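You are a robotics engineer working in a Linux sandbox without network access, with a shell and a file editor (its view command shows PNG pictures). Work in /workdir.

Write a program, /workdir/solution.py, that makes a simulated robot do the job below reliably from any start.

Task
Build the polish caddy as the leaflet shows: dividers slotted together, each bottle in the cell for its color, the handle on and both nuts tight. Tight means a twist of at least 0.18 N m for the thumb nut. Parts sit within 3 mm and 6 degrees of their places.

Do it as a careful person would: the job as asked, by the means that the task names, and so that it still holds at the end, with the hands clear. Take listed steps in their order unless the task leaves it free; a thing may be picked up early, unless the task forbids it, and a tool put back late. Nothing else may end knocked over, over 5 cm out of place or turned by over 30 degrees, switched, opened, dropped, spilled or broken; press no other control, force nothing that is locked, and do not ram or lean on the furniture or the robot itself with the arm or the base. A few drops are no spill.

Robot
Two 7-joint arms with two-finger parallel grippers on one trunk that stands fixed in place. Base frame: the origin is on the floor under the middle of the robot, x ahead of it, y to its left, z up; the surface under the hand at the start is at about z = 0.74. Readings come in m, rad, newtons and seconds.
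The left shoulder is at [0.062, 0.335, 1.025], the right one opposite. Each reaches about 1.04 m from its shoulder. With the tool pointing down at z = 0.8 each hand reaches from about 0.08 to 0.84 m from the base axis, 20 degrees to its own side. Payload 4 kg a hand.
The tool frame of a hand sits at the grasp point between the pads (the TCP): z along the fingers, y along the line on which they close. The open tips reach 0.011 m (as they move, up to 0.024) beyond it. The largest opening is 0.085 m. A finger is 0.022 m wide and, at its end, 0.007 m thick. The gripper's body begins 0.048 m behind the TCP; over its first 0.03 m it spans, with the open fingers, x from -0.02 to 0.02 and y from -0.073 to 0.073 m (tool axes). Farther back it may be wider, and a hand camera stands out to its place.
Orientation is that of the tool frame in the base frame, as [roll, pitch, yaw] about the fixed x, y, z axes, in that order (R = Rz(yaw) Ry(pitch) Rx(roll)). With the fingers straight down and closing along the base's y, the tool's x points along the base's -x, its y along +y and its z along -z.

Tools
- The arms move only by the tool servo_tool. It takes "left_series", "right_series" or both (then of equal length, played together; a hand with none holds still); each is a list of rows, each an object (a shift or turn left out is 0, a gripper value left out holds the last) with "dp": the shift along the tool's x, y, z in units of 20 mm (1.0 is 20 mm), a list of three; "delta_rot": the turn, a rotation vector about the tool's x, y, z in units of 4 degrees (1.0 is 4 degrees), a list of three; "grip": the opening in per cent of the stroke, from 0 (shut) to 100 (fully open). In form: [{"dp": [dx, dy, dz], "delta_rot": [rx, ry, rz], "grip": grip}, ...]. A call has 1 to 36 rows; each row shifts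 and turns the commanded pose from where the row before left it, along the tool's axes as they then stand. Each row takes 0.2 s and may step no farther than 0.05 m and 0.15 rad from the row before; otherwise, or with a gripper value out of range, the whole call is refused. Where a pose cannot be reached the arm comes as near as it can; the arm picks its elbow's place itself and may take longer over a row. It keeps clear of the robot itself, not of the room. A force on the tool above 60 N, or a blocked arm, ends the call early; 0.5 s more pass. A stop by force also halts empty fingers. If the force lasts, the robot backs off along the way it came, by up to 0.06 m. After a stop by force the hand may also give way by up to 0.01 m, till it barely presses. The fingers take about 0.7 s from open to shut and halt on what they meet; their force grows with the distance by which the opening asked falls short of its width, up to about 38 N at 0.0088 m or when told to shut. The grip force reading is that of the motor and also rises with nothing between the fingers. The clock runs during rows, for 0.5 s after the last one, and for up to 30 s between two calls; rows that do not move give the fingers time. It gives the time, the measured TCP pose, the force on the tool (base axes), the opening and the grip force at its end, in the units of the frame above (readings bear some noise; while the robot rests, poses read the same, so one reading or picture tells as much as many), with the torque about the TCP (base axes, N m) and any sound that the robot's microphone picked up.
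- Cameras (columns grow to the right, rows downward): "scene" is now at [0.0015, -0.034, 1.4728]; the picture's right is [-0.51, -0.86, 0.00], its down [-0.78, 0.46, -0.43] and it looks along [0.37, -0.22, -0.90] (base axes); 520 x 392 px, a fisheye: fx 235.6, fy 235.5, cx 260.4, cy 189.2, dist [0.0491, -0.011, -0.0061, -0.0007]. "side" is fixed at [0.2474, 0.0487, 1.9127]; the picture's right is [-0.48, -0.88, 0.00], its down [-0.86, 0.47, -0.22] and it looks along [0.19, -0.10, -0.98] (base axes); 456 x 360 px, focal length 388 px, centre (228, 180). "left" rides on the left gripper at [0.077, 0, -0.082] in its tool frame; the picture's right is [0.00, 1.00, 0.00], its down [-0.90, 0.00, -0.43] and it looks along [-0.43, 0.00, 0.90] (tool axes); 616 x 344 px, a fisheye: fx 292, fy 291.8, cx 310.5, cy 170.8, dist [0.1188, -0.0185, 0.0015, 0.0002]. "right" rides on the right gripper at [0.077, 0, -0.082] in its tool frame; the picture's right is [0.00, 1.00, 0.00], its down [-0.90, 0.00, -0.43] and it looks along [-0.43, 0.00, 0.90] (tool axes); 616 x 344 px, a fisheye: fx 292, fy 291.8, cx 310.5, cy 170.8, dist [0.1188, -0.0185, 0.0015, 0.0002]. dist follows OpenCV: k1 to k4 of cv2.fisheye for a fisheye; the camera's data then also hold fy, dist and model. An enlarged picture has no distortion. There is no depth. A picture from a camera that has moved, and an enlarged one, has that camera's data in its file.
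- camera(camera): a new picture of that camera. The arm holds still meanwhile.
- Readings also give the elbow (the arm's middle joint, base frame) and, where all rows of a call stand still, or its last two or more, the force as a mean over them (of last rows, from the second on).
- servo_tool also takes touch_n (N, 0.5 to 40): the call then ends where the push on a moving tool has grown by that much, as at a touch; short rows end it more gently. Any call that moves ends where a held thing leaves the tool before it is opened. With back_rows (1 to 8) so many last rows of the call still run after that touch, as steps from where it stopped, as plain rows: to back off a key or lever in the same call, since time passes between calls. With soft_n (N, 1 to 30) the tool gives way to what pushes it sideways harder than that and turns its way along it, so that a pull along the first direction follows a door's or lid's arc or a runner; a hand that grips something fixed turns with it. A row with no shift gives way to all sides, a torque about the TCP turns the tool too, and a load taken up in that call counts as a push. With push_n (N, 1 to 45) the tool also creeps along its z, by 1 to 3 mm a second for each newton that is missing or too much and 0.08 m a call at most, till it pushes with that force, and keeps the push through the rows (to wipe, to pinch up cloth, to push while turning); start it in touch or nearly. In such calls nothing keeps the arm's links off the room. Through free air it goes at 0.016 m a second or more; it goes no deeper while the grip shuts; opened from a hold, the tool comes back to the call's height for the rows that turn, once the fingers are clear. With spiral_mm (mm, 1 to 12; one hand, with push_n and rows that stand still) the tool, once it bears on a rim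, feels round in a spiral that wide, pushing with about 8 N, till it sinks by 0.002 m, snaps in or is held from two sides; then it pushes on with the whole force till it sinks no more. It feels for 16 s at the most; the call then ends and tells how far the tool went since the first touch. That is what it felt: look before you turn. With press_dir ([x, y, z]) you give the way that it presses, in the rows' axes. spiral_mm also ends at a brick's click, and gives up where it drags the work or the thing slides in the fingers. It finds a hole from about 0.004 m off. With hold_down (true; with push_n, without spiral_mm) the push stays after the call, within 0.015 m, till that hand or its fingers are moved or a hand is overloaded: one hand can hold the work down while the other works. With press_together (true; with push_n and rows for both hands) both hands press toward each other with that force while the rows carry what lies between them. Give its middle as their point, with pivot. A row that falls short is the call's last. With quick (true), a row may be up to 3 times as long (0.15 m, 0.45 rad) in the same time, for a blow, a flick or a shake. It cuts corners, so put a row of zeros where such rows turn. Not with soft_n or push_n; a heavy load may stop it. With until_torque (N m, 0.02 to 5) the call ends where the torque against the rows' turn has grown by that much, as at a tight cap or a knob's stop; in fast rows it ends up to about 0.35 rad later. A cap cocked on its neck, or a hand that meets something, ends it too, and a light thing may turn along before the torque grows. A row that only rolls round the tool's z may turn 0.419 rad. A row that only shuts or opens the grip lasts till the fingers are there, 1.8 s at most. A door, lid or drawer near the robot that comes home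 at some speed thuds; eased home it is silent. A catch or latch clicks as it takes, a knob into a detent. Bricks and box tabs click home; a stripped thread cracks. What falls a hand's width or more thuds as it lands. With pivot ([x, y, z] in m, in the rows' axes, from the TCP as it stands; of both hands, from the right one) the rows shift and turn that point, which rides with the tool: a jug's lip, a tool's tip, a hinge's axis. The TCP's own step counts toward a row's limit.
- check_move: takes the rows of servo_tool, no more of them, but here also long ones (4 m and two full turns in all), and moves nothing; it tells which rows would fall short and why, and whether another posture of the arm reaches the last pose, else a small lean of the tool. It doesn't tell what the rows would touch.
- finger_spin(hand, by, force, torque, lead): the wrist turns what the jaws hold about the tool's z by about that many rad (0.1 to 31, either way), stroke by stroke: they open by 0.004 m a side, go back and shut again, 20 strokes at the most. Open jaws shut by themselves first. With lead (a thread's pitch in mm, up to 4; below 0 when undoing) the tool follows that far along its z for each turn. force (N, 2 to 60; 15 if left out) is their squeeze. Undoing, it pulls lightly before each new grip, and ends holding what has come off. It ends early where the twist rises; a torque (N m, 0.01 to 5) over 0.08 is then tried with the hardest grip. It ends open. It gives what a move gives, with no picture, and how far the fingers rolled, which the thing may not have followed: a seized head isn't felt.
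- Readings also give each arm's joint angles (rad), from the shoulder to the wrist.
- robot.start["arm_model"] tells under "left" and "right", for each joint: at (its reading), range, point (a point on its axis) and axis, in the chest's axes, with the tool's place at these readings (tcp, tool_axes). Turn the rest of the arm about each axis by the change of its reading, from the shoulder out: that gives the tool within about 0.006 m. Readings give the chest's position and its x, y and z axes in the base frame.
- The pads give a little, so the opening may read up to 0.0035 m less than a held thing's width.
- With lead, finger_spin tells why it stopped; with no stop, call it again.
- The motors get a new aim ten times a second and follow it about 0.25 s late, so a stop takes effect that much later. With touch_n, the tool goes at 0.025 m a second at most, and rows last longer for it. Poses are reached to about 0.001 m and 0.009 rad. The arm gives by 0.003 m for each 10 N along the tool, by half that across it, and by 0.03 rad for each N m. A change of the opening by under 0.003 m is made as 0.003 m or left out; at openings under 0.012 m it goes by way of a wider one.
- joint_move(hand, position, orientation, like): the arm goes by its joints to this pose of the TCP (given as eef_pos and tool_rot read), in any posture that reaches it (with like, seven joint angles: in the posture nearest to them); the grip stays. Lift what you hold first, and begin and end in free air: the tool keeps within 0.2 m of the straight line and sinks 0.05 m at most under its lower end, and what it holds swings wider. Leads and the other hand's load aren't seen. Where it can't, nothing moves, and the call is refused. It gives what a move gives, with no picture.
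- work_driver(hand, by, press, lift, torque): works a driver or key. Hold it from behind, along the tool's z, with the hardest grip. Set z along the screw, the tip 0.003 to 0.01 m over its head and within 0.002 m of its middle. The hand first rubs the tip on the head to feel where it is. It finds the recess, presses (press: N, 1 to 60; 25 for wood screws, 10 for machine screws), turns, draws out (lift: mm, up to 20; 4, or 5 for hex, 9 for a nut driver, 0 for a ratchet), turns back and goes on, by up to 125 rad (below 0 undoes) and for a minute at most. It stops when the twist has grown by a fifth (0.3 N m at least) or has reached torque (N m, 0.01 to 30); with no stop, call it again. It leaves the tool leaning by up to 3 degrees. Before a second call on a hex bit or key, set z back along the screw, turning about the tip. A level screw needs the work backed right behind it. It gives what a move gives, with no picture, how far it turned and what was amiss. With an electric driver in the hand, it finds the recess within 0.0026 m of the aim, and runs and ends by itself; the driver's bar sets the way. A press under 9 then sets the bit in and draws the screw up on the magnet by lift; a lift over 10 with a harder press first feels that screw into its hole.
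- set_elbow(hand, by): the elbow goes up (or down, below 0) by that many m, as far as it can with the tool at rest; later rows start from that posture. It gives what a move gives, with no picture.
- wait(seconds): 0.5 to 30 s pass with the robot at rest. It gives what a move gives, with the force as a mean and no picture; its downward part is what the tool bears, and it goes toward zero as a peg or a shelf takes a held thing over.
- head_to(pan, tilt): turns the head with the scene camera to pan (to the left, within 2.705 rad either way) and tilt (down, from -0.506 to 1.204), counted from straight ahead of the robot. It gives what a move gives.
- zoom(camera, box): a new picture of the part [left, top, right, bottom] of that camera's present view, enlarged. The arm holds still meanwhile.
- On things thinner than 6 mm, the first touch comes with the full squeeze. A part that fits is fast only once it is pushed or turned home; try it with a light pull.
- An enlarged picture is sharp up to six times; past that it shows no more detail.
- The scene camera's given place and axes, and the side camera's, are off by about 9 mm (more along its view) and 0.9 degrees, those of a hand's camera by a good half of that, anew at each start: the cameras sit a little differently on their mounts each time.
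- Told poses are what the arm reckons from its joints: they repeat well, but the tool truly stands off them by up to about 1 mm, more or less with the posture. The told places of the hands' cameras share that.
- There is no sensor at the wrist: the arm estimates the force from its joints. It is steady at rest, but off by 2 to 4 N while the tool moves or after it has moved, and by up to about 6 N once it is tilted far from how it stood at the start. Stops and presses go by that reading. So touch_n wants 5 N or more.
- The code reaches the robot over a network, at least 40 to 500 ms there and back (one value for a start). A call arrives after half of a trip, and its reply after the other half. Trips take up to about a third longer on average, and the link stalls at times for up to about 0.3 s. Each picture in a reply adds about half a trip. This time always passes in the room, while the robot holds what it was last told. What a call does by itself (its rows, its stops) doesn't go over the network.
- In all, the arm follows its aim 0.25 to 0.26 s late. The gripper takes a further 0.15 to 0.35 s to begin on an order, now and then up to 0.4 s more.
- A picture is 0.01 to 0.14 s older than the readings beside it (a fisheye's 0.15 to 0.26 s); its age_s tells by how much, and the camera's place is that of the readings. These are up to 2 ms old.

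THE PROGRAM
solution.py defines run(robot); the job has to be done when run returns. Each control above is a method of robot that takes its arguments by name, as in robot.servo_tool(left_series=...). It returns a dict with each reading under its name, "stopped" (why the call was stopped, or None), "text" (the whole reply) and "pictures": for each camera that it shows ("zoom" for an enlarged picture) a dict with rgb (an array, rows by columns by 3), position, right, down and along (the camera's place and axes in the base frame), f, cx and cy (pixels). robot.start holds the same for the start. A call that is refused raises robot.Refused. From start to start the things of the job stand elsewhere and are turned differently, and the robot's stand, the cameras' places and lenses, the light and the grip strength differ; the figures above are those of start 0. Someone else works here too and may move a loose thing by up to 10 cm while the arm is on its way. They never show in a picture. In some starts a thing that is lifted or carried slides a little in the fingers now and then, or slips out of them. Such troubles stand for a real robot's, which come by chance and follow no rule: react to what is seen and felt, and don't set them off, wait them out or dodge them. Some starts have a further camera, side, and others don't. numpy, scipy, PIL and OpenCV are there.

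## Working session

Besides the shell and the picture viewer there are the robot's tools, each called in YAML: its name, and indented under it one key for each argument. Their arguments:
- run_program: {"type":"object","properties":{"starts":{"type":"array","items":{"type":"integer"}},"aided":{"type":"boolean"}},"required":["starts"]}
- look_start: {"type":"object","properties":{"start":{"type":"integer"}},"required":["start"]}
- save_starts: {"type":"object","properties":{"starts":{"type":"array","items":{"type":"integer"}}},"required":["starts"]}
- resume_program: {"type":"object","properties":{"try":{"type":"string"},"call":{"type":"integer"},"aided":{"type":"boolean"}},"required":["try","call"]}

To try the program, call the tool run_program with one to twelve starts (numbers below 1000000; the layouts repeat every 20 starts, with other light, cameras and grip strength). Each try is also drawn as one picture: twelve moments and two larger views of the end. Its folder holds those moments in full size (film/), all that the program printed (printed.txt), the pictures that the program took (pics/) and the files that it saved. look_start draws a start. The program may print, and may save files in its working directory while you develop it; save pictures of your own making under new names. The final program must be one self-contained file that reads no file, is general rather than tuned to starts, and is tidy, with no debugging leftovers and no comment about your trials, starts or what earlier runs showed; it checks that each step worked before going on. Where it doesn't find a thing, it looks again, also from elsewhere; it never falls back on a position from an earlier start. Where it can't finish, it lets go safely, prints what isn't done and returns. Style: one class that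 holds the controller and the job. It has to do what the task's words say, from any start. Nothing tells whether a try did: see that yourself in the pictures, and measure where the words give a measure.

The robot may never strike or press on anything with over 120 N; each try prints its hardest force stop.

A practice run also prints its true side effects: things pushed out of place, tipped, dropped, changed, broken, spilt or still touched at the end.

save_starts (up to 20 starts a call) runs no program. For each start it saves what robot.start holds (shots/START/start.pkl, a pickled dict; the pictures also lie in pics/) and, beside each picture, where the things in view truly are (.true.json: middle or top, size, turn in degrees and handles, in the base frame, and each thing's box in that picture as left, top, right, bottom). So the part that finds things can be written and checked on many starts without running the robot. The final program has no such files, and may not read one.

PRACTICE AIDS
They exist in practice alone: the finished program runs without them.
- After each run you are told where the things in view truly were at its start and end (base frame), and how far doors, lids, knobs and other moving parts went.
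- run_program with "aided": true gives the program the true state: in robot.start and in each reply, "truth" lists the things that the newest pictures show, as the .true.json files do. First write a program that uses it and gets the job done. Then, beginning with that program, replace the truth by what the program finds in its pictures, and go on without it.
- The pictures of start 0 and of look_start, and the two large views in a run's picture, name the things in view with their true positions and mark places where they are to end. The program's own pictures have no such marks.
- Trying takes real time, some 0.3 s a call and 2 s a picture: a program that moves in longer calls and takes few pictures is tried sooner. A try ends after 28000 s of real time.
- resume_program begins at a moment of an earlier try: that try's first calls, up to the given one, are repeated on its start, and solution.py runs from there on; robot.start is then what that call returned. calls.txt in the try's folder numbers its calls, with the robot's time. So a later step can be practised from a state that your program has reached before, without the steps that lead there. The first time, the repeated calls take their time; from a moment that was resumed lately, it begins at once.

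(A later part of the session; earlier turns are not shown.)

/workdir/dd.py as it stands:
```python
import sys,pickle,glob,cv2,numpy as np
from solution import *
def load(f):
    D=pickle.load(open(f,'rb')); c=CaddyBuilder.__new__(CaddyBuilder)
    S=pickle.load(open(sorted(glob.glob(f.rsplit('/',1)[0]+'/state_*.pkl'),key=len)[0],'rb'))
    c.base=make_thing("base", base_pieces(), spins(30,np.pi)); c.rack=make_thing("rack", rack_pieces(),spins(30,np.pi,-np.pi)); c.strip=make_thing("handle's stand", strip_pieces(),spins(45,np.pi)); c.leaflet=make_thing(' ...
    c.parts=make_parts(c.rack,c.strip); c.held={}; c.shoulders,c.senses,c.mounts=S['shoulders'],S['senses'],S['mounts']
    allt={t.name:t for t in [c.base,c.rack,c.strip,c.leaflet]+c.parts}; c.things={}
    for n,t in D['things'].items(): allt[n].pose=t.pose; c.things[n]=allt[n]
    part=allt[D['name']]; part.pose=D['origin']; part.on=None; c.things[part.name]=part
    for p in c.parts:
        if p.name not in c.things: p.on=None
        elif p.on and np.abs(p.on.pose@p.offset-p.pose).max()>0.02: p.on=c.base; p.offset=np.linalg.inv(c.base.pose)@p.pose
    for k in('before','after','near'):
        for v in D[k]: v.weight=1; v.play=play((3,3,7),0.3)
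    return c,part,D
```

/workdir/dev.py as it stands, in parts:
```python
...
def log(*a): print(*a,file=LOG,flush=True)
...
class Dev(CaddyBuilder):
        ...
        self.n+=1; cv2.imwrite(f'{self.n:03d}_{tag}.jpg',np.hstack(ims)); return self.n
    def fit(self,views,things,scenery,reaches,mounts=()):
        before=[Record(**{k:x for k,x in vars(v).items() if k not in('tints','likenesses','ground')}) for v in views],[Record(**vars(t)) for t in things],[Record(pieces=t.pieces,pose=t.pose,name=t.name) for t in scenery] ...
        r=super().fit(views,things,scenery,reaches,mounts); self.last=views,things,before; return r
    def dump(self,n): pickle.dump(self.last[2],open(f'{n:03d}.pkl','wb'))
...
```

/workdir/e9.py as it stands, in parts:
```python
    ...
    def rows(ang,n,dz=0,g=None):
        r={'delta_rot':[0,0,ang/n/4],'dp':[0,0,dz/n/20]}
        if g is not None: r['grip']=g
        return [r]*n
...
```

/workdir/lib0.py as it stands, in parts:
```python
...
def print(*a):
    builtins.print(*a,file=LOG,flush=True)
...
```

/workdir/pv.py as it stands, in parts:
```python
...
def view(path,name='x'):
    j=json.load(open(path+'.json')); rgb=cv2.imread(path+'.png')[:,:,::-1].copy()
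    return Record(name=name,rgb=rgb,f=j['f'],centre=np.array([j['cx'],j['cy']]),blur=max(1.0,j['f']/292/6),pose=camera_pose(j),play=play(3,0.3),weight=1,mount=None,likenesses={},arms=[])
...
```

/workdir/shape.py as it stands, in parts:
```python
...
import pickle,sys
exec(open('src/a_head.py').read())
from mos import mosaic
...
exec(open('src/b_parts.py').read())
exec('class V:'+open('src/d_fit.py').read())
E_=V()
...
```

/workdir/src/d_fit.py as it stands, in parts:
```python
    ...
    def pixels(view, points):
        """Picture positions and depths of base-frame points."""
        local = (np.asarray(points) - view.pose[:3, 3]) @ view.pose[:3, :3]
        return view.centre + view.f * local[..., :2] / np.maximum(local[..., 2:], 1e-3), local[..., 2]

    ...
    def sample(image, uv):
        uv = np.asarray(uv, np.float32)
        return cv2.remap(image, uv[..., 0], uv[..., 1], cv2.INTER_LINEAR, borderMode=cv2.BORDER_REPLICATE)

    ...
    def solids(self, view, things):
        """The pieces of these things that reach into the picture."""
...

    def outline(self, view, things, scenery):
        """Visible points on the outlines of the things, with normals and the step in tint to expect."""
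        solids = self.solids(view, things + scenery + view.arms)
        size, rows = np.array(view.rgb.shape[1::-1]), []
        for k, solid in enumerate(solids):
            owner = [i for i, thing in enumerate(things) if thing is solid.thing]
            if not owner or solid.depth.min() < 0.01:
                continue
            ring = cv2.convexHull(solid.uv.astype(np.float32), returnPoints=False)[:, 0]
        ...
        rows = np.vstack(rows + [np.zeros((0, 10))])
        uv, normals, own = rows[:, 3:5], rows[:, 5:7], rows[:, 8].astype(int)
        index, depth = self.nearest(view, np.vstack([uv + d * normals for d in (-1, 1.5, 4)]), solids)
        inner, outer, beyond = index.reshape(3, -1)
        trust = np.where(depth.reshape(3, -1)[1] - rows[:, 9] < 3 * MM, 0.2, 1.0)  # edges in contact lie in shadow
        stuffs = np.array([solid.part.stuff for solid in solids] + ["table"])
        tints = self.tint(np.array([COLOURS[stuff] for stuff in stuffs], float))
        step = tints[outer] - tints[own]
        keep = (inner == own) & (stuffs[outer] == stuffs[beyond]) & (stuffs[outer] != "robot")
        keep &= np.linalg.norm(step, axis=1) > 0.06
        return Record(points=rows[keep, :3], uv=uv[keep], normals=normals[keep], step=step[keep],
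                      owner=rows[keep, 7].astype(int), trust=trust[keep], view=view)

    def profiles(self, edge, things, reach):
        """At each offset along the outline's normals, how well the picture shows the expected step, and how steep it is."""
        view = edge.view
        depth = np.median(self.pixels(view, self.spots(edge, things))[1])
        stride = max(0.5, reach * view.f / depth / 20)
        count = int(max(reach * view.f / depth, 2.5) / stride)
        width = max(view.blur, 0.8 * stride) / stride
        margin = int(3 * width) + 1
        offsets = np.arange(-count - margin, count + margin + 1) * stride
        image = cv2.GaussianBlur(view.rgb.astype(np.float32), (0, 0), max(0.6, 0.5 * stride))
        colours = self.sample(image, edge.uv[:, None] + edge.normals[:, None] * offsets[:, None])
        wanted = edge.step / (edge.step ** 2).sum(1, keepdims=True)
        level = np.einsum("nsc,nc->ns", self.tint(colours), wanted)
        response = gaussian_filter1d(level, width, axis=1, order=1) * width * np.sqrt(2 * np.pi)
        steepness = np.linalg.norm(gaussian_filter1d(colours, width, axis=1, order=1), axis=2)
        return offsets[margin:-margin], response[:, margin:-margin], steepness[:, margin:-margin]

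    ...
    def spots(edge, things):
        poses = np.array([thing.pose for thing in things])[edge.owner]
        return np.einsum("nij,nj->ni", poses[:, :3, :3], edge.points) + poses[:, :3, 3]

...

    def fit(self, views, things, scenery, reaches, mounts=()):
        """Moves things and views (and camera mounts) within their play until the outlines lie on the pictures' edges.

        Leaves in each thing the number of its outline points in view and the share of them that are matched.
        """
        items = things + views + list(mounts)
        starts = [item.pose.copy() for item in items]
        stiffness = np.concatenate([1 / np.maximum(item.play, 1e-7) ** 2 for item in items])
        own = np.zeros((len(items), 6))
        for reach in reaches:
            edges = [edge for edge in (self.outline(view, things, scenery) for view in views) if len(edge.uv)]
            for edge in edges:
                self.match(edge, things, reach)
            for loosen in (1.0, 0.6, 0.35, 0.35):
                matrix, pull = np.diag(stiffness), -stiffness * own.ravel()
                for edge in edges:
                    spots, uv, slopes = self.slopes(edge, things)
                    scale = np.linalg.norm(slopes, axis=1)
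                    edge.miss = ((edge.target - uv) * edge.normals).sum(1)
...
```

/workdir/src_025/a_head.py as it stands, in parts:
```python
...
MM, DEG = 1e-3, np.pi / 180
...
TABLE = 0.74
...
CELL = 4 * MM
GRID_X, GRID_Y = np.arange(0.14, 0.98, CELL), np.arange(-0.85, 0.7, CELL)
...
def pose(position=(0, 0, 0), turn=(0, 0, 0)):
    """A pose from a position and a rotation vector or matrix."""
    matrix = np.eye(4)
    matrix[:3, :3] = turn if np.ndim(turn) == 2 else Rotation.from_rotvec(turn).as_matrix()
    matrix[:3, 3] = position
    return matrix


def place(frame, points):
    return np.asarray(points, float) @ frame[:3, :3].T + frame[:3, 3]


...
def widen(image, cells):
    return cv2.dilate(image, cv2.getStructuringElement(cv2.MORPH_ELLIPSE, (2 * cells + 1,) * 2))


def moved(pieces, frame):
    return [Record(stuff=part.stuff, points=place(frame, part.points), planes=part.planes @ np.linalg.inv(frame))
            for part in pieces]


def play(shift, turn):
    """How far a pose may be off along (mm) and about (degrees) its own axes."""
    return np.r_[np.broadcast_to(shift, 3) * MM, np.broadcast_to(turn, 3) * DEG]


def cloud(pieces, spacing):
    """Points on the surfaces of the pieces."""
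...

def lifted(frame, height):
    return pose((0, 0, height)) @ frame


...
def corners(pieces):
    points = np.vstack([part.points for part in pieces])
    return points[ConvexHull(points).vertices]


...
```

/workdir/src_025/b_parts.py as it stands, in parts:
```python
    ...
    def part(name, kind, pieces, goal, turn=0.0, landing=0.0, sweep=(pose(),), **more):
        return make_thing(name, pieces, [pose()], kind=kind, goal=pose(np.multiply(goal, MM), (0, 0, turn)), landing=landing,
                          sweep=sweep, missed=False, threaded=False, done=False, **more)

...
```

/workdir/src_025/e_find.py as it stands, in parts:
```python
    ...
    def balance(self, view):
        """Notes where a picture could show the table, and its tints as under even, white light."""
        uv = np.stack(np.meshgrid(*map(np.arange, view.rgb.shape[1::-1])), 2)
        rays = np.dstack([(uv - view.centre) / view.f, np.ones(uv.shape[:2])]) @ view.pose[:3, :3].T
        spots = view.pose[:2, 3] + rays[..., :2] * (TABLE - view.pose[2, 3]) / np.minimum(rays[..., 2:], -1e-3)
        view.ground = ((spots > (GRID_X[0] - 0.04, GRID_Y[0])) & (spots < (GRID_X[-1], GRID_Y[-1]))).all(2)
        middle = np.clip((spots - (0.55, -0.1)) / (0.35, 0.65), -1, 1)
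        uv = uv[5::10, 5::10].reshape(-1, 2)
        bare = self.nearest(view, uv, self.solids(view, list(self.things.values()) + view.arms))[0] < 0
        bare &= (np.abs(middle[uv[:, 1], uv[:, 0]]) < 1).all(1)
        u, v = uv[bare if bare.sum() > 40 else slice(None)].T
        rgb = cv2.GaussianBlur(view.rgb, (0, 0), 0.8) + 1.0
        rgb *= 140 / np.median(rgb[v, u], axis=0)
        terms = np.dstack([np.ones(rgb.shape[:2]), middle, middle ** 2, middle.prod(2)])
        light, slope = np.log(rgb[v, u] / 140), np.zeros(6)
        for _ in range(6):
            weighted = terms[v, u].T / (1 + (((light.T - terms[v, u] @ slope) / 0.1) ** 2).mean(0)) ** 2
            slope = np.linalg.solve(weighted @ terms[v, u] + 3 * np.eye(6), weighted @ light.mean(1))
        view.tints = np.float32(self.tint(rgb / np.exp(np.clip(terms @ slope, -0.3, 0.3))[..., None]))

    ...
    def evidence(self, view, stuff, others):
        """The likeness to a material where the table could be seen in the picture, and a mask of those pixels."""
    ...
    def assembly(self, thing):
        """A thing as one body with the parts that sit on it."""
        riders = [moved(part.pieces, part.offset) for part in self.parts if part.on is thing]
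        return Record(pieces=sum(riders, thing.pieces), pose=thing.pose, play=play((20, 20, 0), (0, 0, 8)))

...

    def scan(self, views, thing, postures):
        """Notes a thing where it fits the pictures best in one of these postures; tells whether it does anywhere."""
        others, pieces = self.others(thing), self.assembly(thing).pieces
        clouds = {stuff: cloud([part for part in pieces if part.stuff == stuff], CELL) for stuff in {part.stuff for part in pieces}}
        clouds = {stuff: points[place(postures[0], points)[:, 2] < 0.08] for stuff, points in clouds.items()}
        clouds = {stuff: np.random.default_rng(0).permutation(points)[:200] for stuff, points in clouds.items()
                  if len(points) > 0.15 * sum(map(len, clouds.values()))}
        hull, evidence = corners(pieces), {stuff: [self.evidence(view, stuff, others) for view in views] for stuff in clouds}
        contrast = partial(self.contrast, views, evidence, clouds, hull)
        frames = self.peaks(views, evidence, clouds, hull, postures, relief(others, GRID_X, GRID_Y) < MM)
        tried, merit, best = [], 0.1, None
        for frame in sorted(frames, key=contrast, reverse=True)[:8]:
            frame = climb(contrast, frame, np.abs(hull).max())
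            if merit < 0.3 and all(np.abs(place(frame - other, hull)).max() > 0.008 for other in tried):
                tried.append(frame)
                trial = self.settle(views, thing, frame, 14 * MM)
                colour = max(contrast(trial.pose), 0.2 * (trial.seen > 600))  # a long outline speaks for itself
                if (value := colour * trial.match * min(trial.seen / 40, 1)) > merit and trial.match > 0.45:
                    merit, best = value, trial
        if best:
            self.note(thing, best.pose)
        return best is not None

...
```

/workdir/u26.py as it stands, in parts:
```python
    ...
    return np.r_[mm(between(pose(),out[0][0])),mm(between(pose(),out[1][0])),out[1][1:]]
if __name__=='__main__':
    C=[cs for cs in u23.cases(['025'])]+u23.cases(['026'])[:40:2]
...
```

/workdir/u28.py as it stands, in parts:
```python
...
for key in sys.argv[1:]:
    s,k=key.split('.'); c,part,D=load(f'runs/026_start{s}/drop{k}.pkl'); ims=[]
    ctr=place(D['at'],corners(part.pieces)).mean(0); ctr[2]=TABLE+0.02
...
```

View /tmp/a.png

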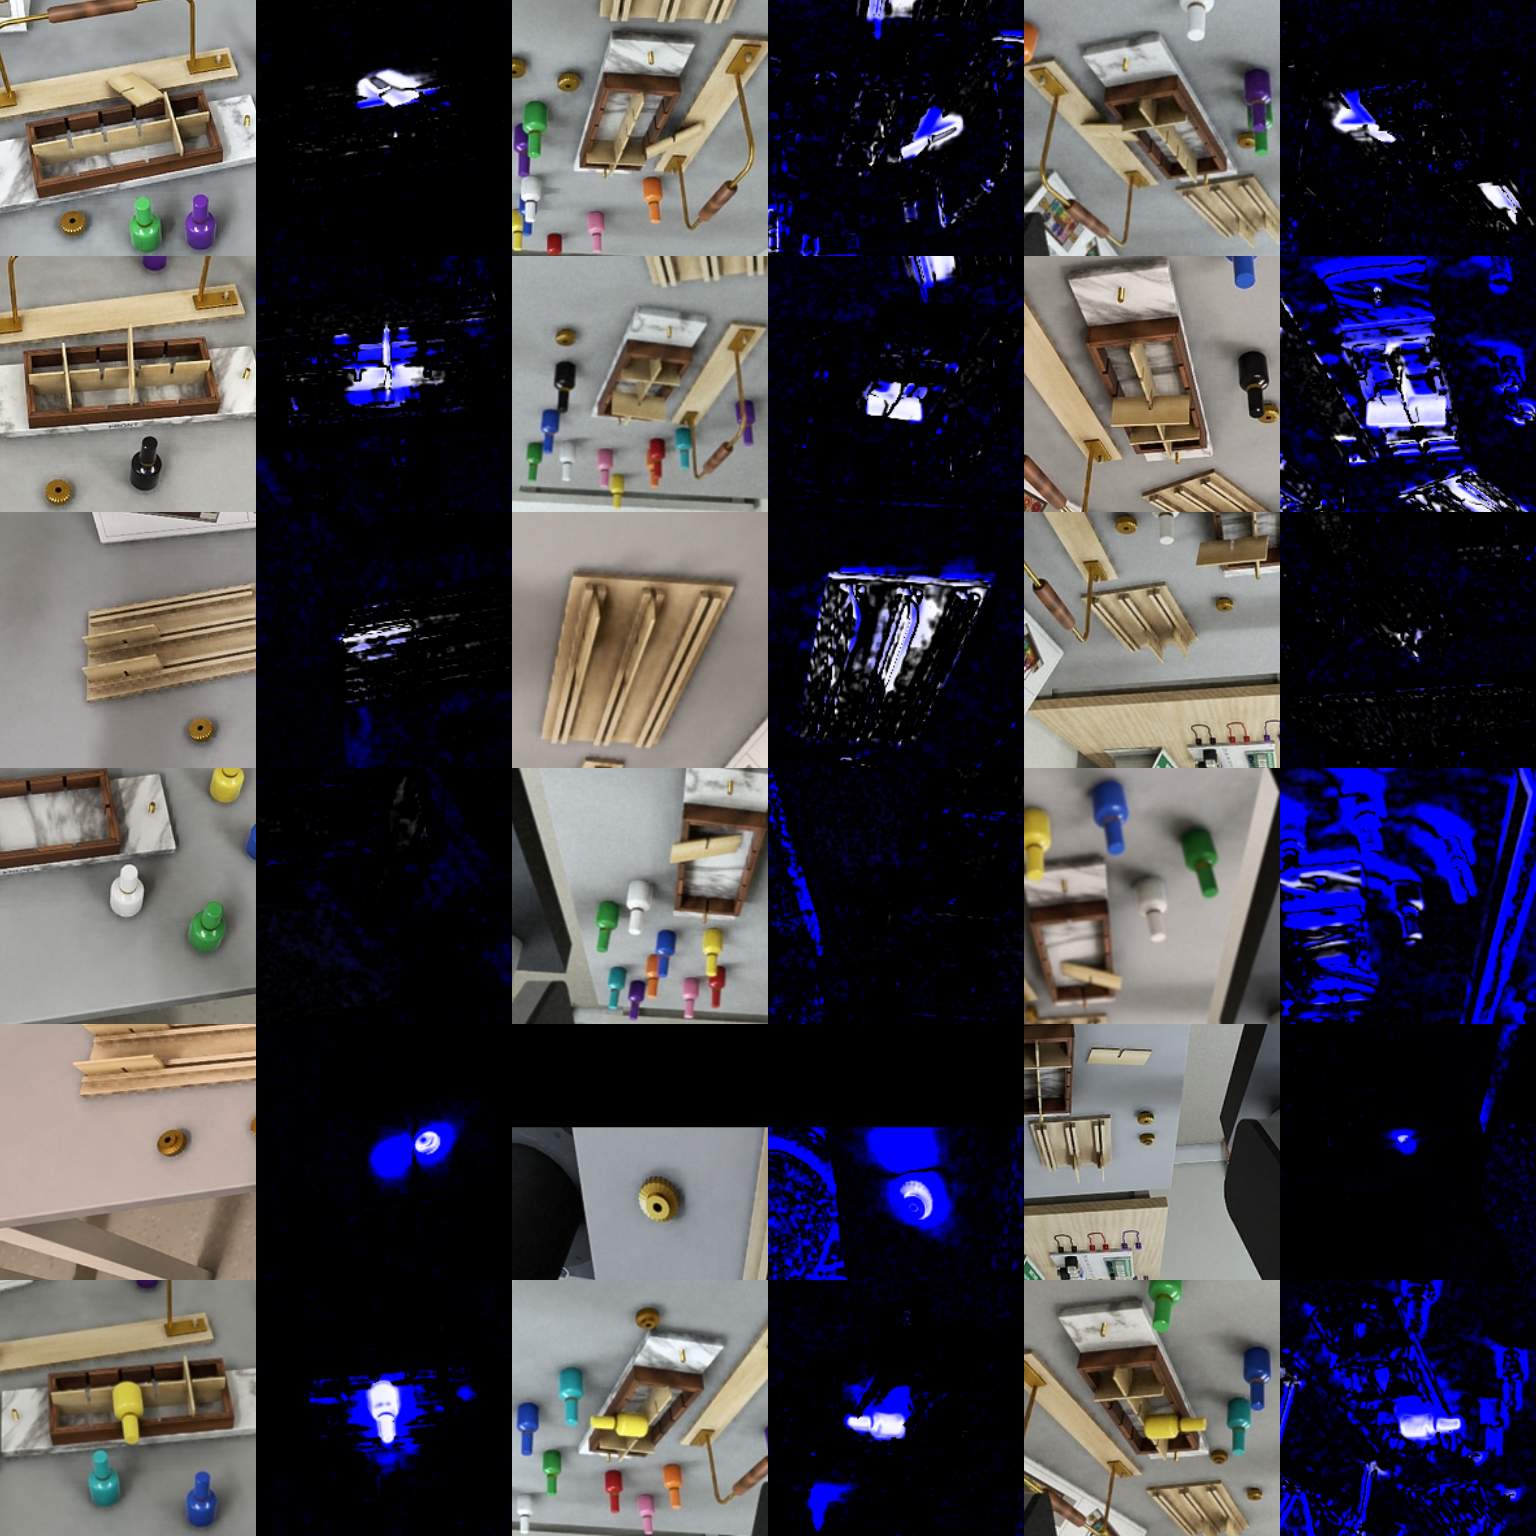

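```bash
cd /workdir && python3 - <<'E'
s=open('src/e_find.py').read()
s=s.replace('''        view.ground = ((spots''','''        view.spots = np.dstack([spots, np.full(spots.shape[:2], TABLE)])
        view.ground = ((spots''')
s=s.replace('''    def scan(self, views, thing, postures):
        """Notes a thing where it fits the pictures best in one of these postures; tells whether it does anywhere."""
        others, pieces = self.others(thing), self.assembly(thing).pieces
        clouds = {stuff: cloud([part for part in pieces if part.stuff == stuff], CELL) for stuff in {part.stuff for part in pieces}}
        clouds = {stuff: points[place(postures[0], points)[:, 2] < 0.08] for stuff, points in clouds.items()}
        clouds = {stuff: np.random.default_rng(0).permutation(points)[:200] for stuff, points in clouds.items()
                  if len(points) > 0.15 * sum(map(len, clouds.values()))}
        hull, evidence''','''    def scan(self, views, thing, postures):
        """Notes a thing where it fits the pictures best in one of these postures; tells whether it does anywhere."""
        others, pieces = self.others(thing), self.assembly(thing).pieces
        clouds = samples(pieces, 200, 0.08)
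        hull, evidence''')
open('src/e_find.py','w').write(s)
s=open('src/a_head.py').read()
s=s.replace('''def lifted(frame''','''def samples(pieces, count, height=np.inf):
    """For each main material of the pieces, so many points on it, up to a height."""
    clouds = {stuff: cloud([part for part in pieces if part.stuff == stuff], CELL) for stuff in sorted({part.stuff for part in pieces})}
    clouds = {stuff: points[points[:, 2] < height] for stuff, points in clouds.items()}
    return {stuff: np.random.default_rng(0).permutation(points)[:count] for stuff, points in clouds.items()
            if len(points) > 0.15 * sum(map(len, clouds.values()))}


def lifted(frame''')
open('src/a_head.py','w').write(s)
s=open('src/d_fit.py').read()
s=s.replace('''        keep = (inner == own) & (stuffs[outer] == stuffs[beyond]) & (stuffs[outer] != "robot")
        keep &= np.linalg.norm(step, axis=1) > 0.06
        return Record(points=rows[keep, :3], uv=uv[keep], normals=normals[keep], step=step[keep],
''','''        faint = np.linalg.norm(step, axis=1) < 0.06  # like against like: just a step in shading, either way
        apart = np.array([solid.thing in scenery for solid in solids] + [True])[outer]
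        step[faint] = (0, 0, 0.06)
        keep = (inner == own) & (stuffs[outer] == stuffs[beyond]) & (stuffs[outer] != "robot") & (~faint | apart & keen)
        return Record(points=rows[keep, :3], uv=uv[keep], normals=normals[keep], step=step[keep], faint=faint[keep],
''').replace("solid.thing in scenery for solid in solids","all(solid.thing is not thing for thing in things) for solid in solids")
s=s.replace("def outline(self, view, things, scenery):","def outline(self, view, things, scenery, keen):")
s=s.replace("self.outline(view, things, scenery) for","self.outline(view, things, scenery, keen) for").replace("reaches, mounts=()):","reaches, mounts=(), keen=False):")
s=s.replace('''        steepness = np.linalg''','''        response[edge.faint] = np.abs(response[edge.faint])
        steepness = np.linalg''')
open('src/d_fit.py','w').write(s)
s=open('dev.py').read()
s=s.replace("reaches,mounts=()):","reaches,mounts=(),keen=False):").replace("scenery,reaches,mounts); self.last","scenery,reaches,mounts,keen); self.last").replace("('tints','likenesses','ground')","('tints','likenesses','ground','spots')")
open('dev.py','w').write(s)
E
./mk.sh
cat > u29.py <<'E'
from dd import *
import time
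from multiprocessing import Pool
class R(CaddyBuilder):
    def novelty(self, view, earlier, part):
        before = self.sample(earlier.rgb, self.pixels(earlier, view.spots)[0])
        now, before = (np.log(cv2.GaussianBlur(np.float32(rgb), (0, 0), 1) + 12) for rgb in (view.rgb, before))
        now -= np.median(now - before)
        change = np.maximum(now - widen(before, 1), -widen(-before, 1) - now).max(2)
        for solid in self.solids(view, [part]):
            cv2.fillConvexPoly(change, cv2.convexHull(np.int32(solid.uv)), 1)
        return np.clip(change / 0.06 - 0.3, 0, 1)
    def hunches(self, views, evidence, clouds):
        def agreement(stuff, points):
            total = sum(self.sample(image, self.pixels(view, points)[0]) for view, image in zip(views, evidence[stuff]))
            return (total[..., 0] / np.maximum(total[..., 1], 2)) ** 2 * (points[..., 2] > TABLE - 3 * MM)
        def score(turns, middles):
            return sum(agreement(stuff, (points - middle) @ turns.inv().as_matrix() + middles[:, None]).mean(1) for stuff, points in clouds.items()) / len(clouds)
        chance, count = np.random.default_rng(0), 500
        stuff, points = list(clouds.items())[-1]
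        middle = np.vstack(list(clouds.values())).mean(0); size = np.linalg.norm(points - middle, axis=1).max()
        scatter = chance.uniform((GRID_X[0], GRID_Y[0], TABLE), (GRID_X[-1], GRID_Y[-1], TABLE + 0.1), (700, 700, 3))
        odds = np.float64(agreement(stuff, scatter).ravel()) ** 3 + 1e-12
        turns = Rotation.random(count, chance)
        middles = chance.choice(scatter.reshape(-1, 3), count, p=odds / odds.sum()) - turns.apply(chance.choice(points, count) - middle)
        best = score(turns, middles)
        for step in np.geomspace(12 * MM, MM, 150):
            turned, shifted = Rotation.from_rotvec(chance.normal(0, step / size, (count, 3))) * turns, middles + chance.normal(0, step/2, (count, 3))
            values = score(turned, shifted); better = values > best
            if better.any(): turns[better], middles[better], best[better] = turned[better], shifted[better], values[better]
        return [(best[k], pose(middles[k], turns[k].as_matrix()) @ pose(-middle)) for k in np.argsort(-best)]
    def poise(self, views, part, frame, reach):
        middle = pose(corners(part.pieces).mean(0))
        body = Record(pieces=moved(part.pieces, np.linalg.inv(middle)), pose=frame @ middle, play=play(15, 20))
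        self.fit([Record(**{**vars(view),'play':play(1,0.1)}) for view in views], [body], self.others(part), np.geomspace(reach, 1.2 * MM, 6), keen=True)
        body.pose = body.pose @ np.linalg.inv(middle)
        return body
def gap(part,a,b):
    P=samples(part.pieces,200); P=np.vstack(list(P.values())); A,B=place(a,P),place(b,P)
    return np.linalg.norm(A[:,None]-B[None],axis=2).min(1).mean()
def one(key):
    s,k=key.split('.'); c,part,D=load(f'runs/026_start{s}/drop{k}.pkl'); c.__class__=R; t0=time.time()
    clouds=samples(part.pieces,80); views=D['after']; ev={st:[] for st in clouds}
    for v,b in zip(views,D['before']):
        for st in clouds:
            e=c.evidence(v,st,[]); e[...,0]*=c.novelty(v,b,part); ev[st].append(cv2.GaussianBlur(e,(0,0),1.5))
    H=c.hunches(views,ev,clouds); t1=time.time(); keep=[]
    for sc,f in H[:200]:
        if len(keep)<5 and all(gap(part,f,g)>0.0045 for _,g in keep): keep.append((sc,f))
    mid=pose(corners(part.pieces).mean(0)); flip=mid@pose(turn=(np.pi,0,0))@np.linalg.inv(mid)
    res=[]
    for sc,f in keep:
        b=c.poise(D['near'],part,f,8*MM); res.append((b.match,b.seen,sc,b.pose))
    m,seen,sc,f=max(res,key=lambda r:r[0]*r[2]**.5); b=c.poise(D['near'],part,f@flip,4*MM); b0=c.poise(D['near'],part,f,3*MM)
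    best=max((b,b0),key=lambda t:t.match); f=best.pose
    ims=[]
    for v in D['near']:
        ctr=place(f,mid[:3,3]); uv,d=c.pixels(v,ctr); h=(np.abs(corners(part.pieces)-mid[:3,3]).max()*1.3+0.01)*v.f/d; M=np.array([[1,0,h-uv[0]],[0,1,h-uv[1]]])*(170/2/h)
        im=cv2.warpAffine(v.rgb[:,:,::-1],M,(170,170))
        for p in part.pieces:
            u=c.pixels(v,place(f,p.points))[0]@M[:,:2].T+M[:,2]; cv2.polylines(im,[np.round(cv2.convexHull(u.astype(np.float32))*16).astype(np.int32)],True,(0,255,0),1,cv2.LINE_AA,4)
        ims.append(im)
    im=np.hstack(ims); cv2.putText(im,key,(2,12),0,0.45,(0,0,255),1)
    print(key,part.name,f'{t1-t0:.0f}+{time.time()-t1:.0f}s',' '.join(f'{sc:.2f}/{m:.2f}' for m,seen,sc,_ in res),f'-> {b0.match:.2f} flip {b.match:.2f} seen {best.seen:.0f}',flush=True)
    return im
if __name__=='__main__':
    with Pool(2) as p: ims=p.map(one,sys.argv[1:],1)
    while len(ims)%3: ims.append(ims[0]*0)
    cv2.imwrite('/tmp/a.png',np.vstack([np.hstack(ims[k:k+3]) for k in range(0,len(ims),3)]))
E
OMP_NUM_THREADS=1 python3 u29.py 0.0 1.1 10.0 11.1 14.0 2.0 4.0 5.1 7.0 8.1 0.1 0.5 0.6 1.5 10.6 11.5 2.6 5.5 7.6 8.5 7.3 5.3 6.4 11.3
```

```text
1361 solution.py
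0.0 short divider 3 1+1s 0.58/0.45 0.54/0.46 0.53/0.61 0.52/0.63 0.52/0.34 -> 0.64 flip 0.67 seen 32
1.1 short divider 4 2+1s 0.40/0.00 0.36/0.00 0.35/0.00 0.35/0.16 0.34/0.00 -> 0.16 flip 0.16 seen 276
10.0 short divider 3 1+1s 0.57/0.11 0.53/0.07 0.51/0.23 0.51/0.50 0.50/0.59 -> 0.67 flip 0.57 seen 13
11.1 short divider 4 1+1s 0.22/0.24 0.21/0.23 0.21/0.00 0.21/0.16 0.20/0.00 -> 0.26 flip 0.26 seen 127
14.0 short divider 3 1+1s 0.59/0.46 0.55/0.41 0.55/0.36 0.54/0.48 -> 0.54 flip 0.56 seen 42
2.0 short divider 3 1+1s 0.58/0.92 0.54/0.62 0.53/0.38 0.53/0.02 -> 0.90 flip 0.85 seen 322
4.0 short divider 3 1+1s 0.59/0.03 0.56/0.11 0.56/0.09 0.54/0.43 0.53/0.06 -> 0.47 flip 0.49 seen 13
5.1 short divider 3 1+1s 0.57/0.29 0.55/0.28 0.53/0.23 0.51/0.20 0.51/0.73 -> 0.72 flip 0.79 seen 361
7.0 short divider 3 1+1s 0.39/0.42 0.37/0.37 0.35/0.42 0.34/0.31 0.34/0.59 -> 0.57 flip 0.59 seen 34
8.1 short divider 4 1+1s 0.40/0.11 0.39/0.14 0.38/0.12 0.38/0.10 0.37/0.07 -> 0.15 flip 0.12 seen 136
0.1 short divider 2 1+1s 0.49/0.49 0.49/0.44 0.48/0.44 -> 0.51 flip 0.52 seen 194
0.5 pink bottle 1+1s 0.32/0.88 0.30/0.88 0.30/0.88 0.30/0.35 0.29/0.33 -> 0.88 flip 0.16 seen 284
0.6 teal bottle 1+1s 0.13/0.61 0.12/0.65 0.12/0.08 0.12/0.09 0.12/0.62 -> 0.64 flip 0.17 seen 246
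1.5 orange bottle 1+1s 0.12/0.16 0.12/0.13 0.12/0.66 0.12/0.21 0.12/0.17 -> 0.65 flip 0.13 seen 334
10.6 teal bottle 1+1s 0.25/0.14 0.24/0.15 0.23/0.34 0.23/0.10 0.23/0.12 -> 0.38 flip 0.11 seen 239
11.5 green bottle 1+1s 0.23/0.11 0.22/0.09 0.21/0.08 0.21/0.65 0.21/0.08 -> 0.66 flip 0.09 seen 327
2.6 green bottle 1+1s 0.32/0.81 0.31/0.76 0.30/0.24 0.29/0.15 0.29/0.10 -> 0.81 flip 0.08 seen 323
5.5 red bottle 1+1s 0.27/0.06 0.27/0.08 0.27/0.05 0.27/0.10 0.26/0.17 -> 0.14 flip 0.08 seen 208
7.6 teal bottle 1+1s 0.16/0.17 0.16/0.08 0.15/0.04 0.15/0.17 0.15/0.20 -> 0.19 flip 0.18 seen 140
8.5 teal bottle 1+1s 0.17/0.44 0.17/0.39 0.16/0.12 0.16/0.43 0.16/0.30 -> 0.39 flip 0.28 seen 72
7.3 nut 1 1+0s 0.09/0.54 -> 0.53 flip 0.57 seen 106
5.3 nut 2 1+0s 0.08/0.51 -> 0.49 flip 0.42 seen 52
6.4 nut 2 1+0s 0.21/0.38 -> 0.38 flip 0.45 seen 120
11.3 nut 2 1+0s 0.19/0.48 -> 0.49 flip 0.34 seen 93
```

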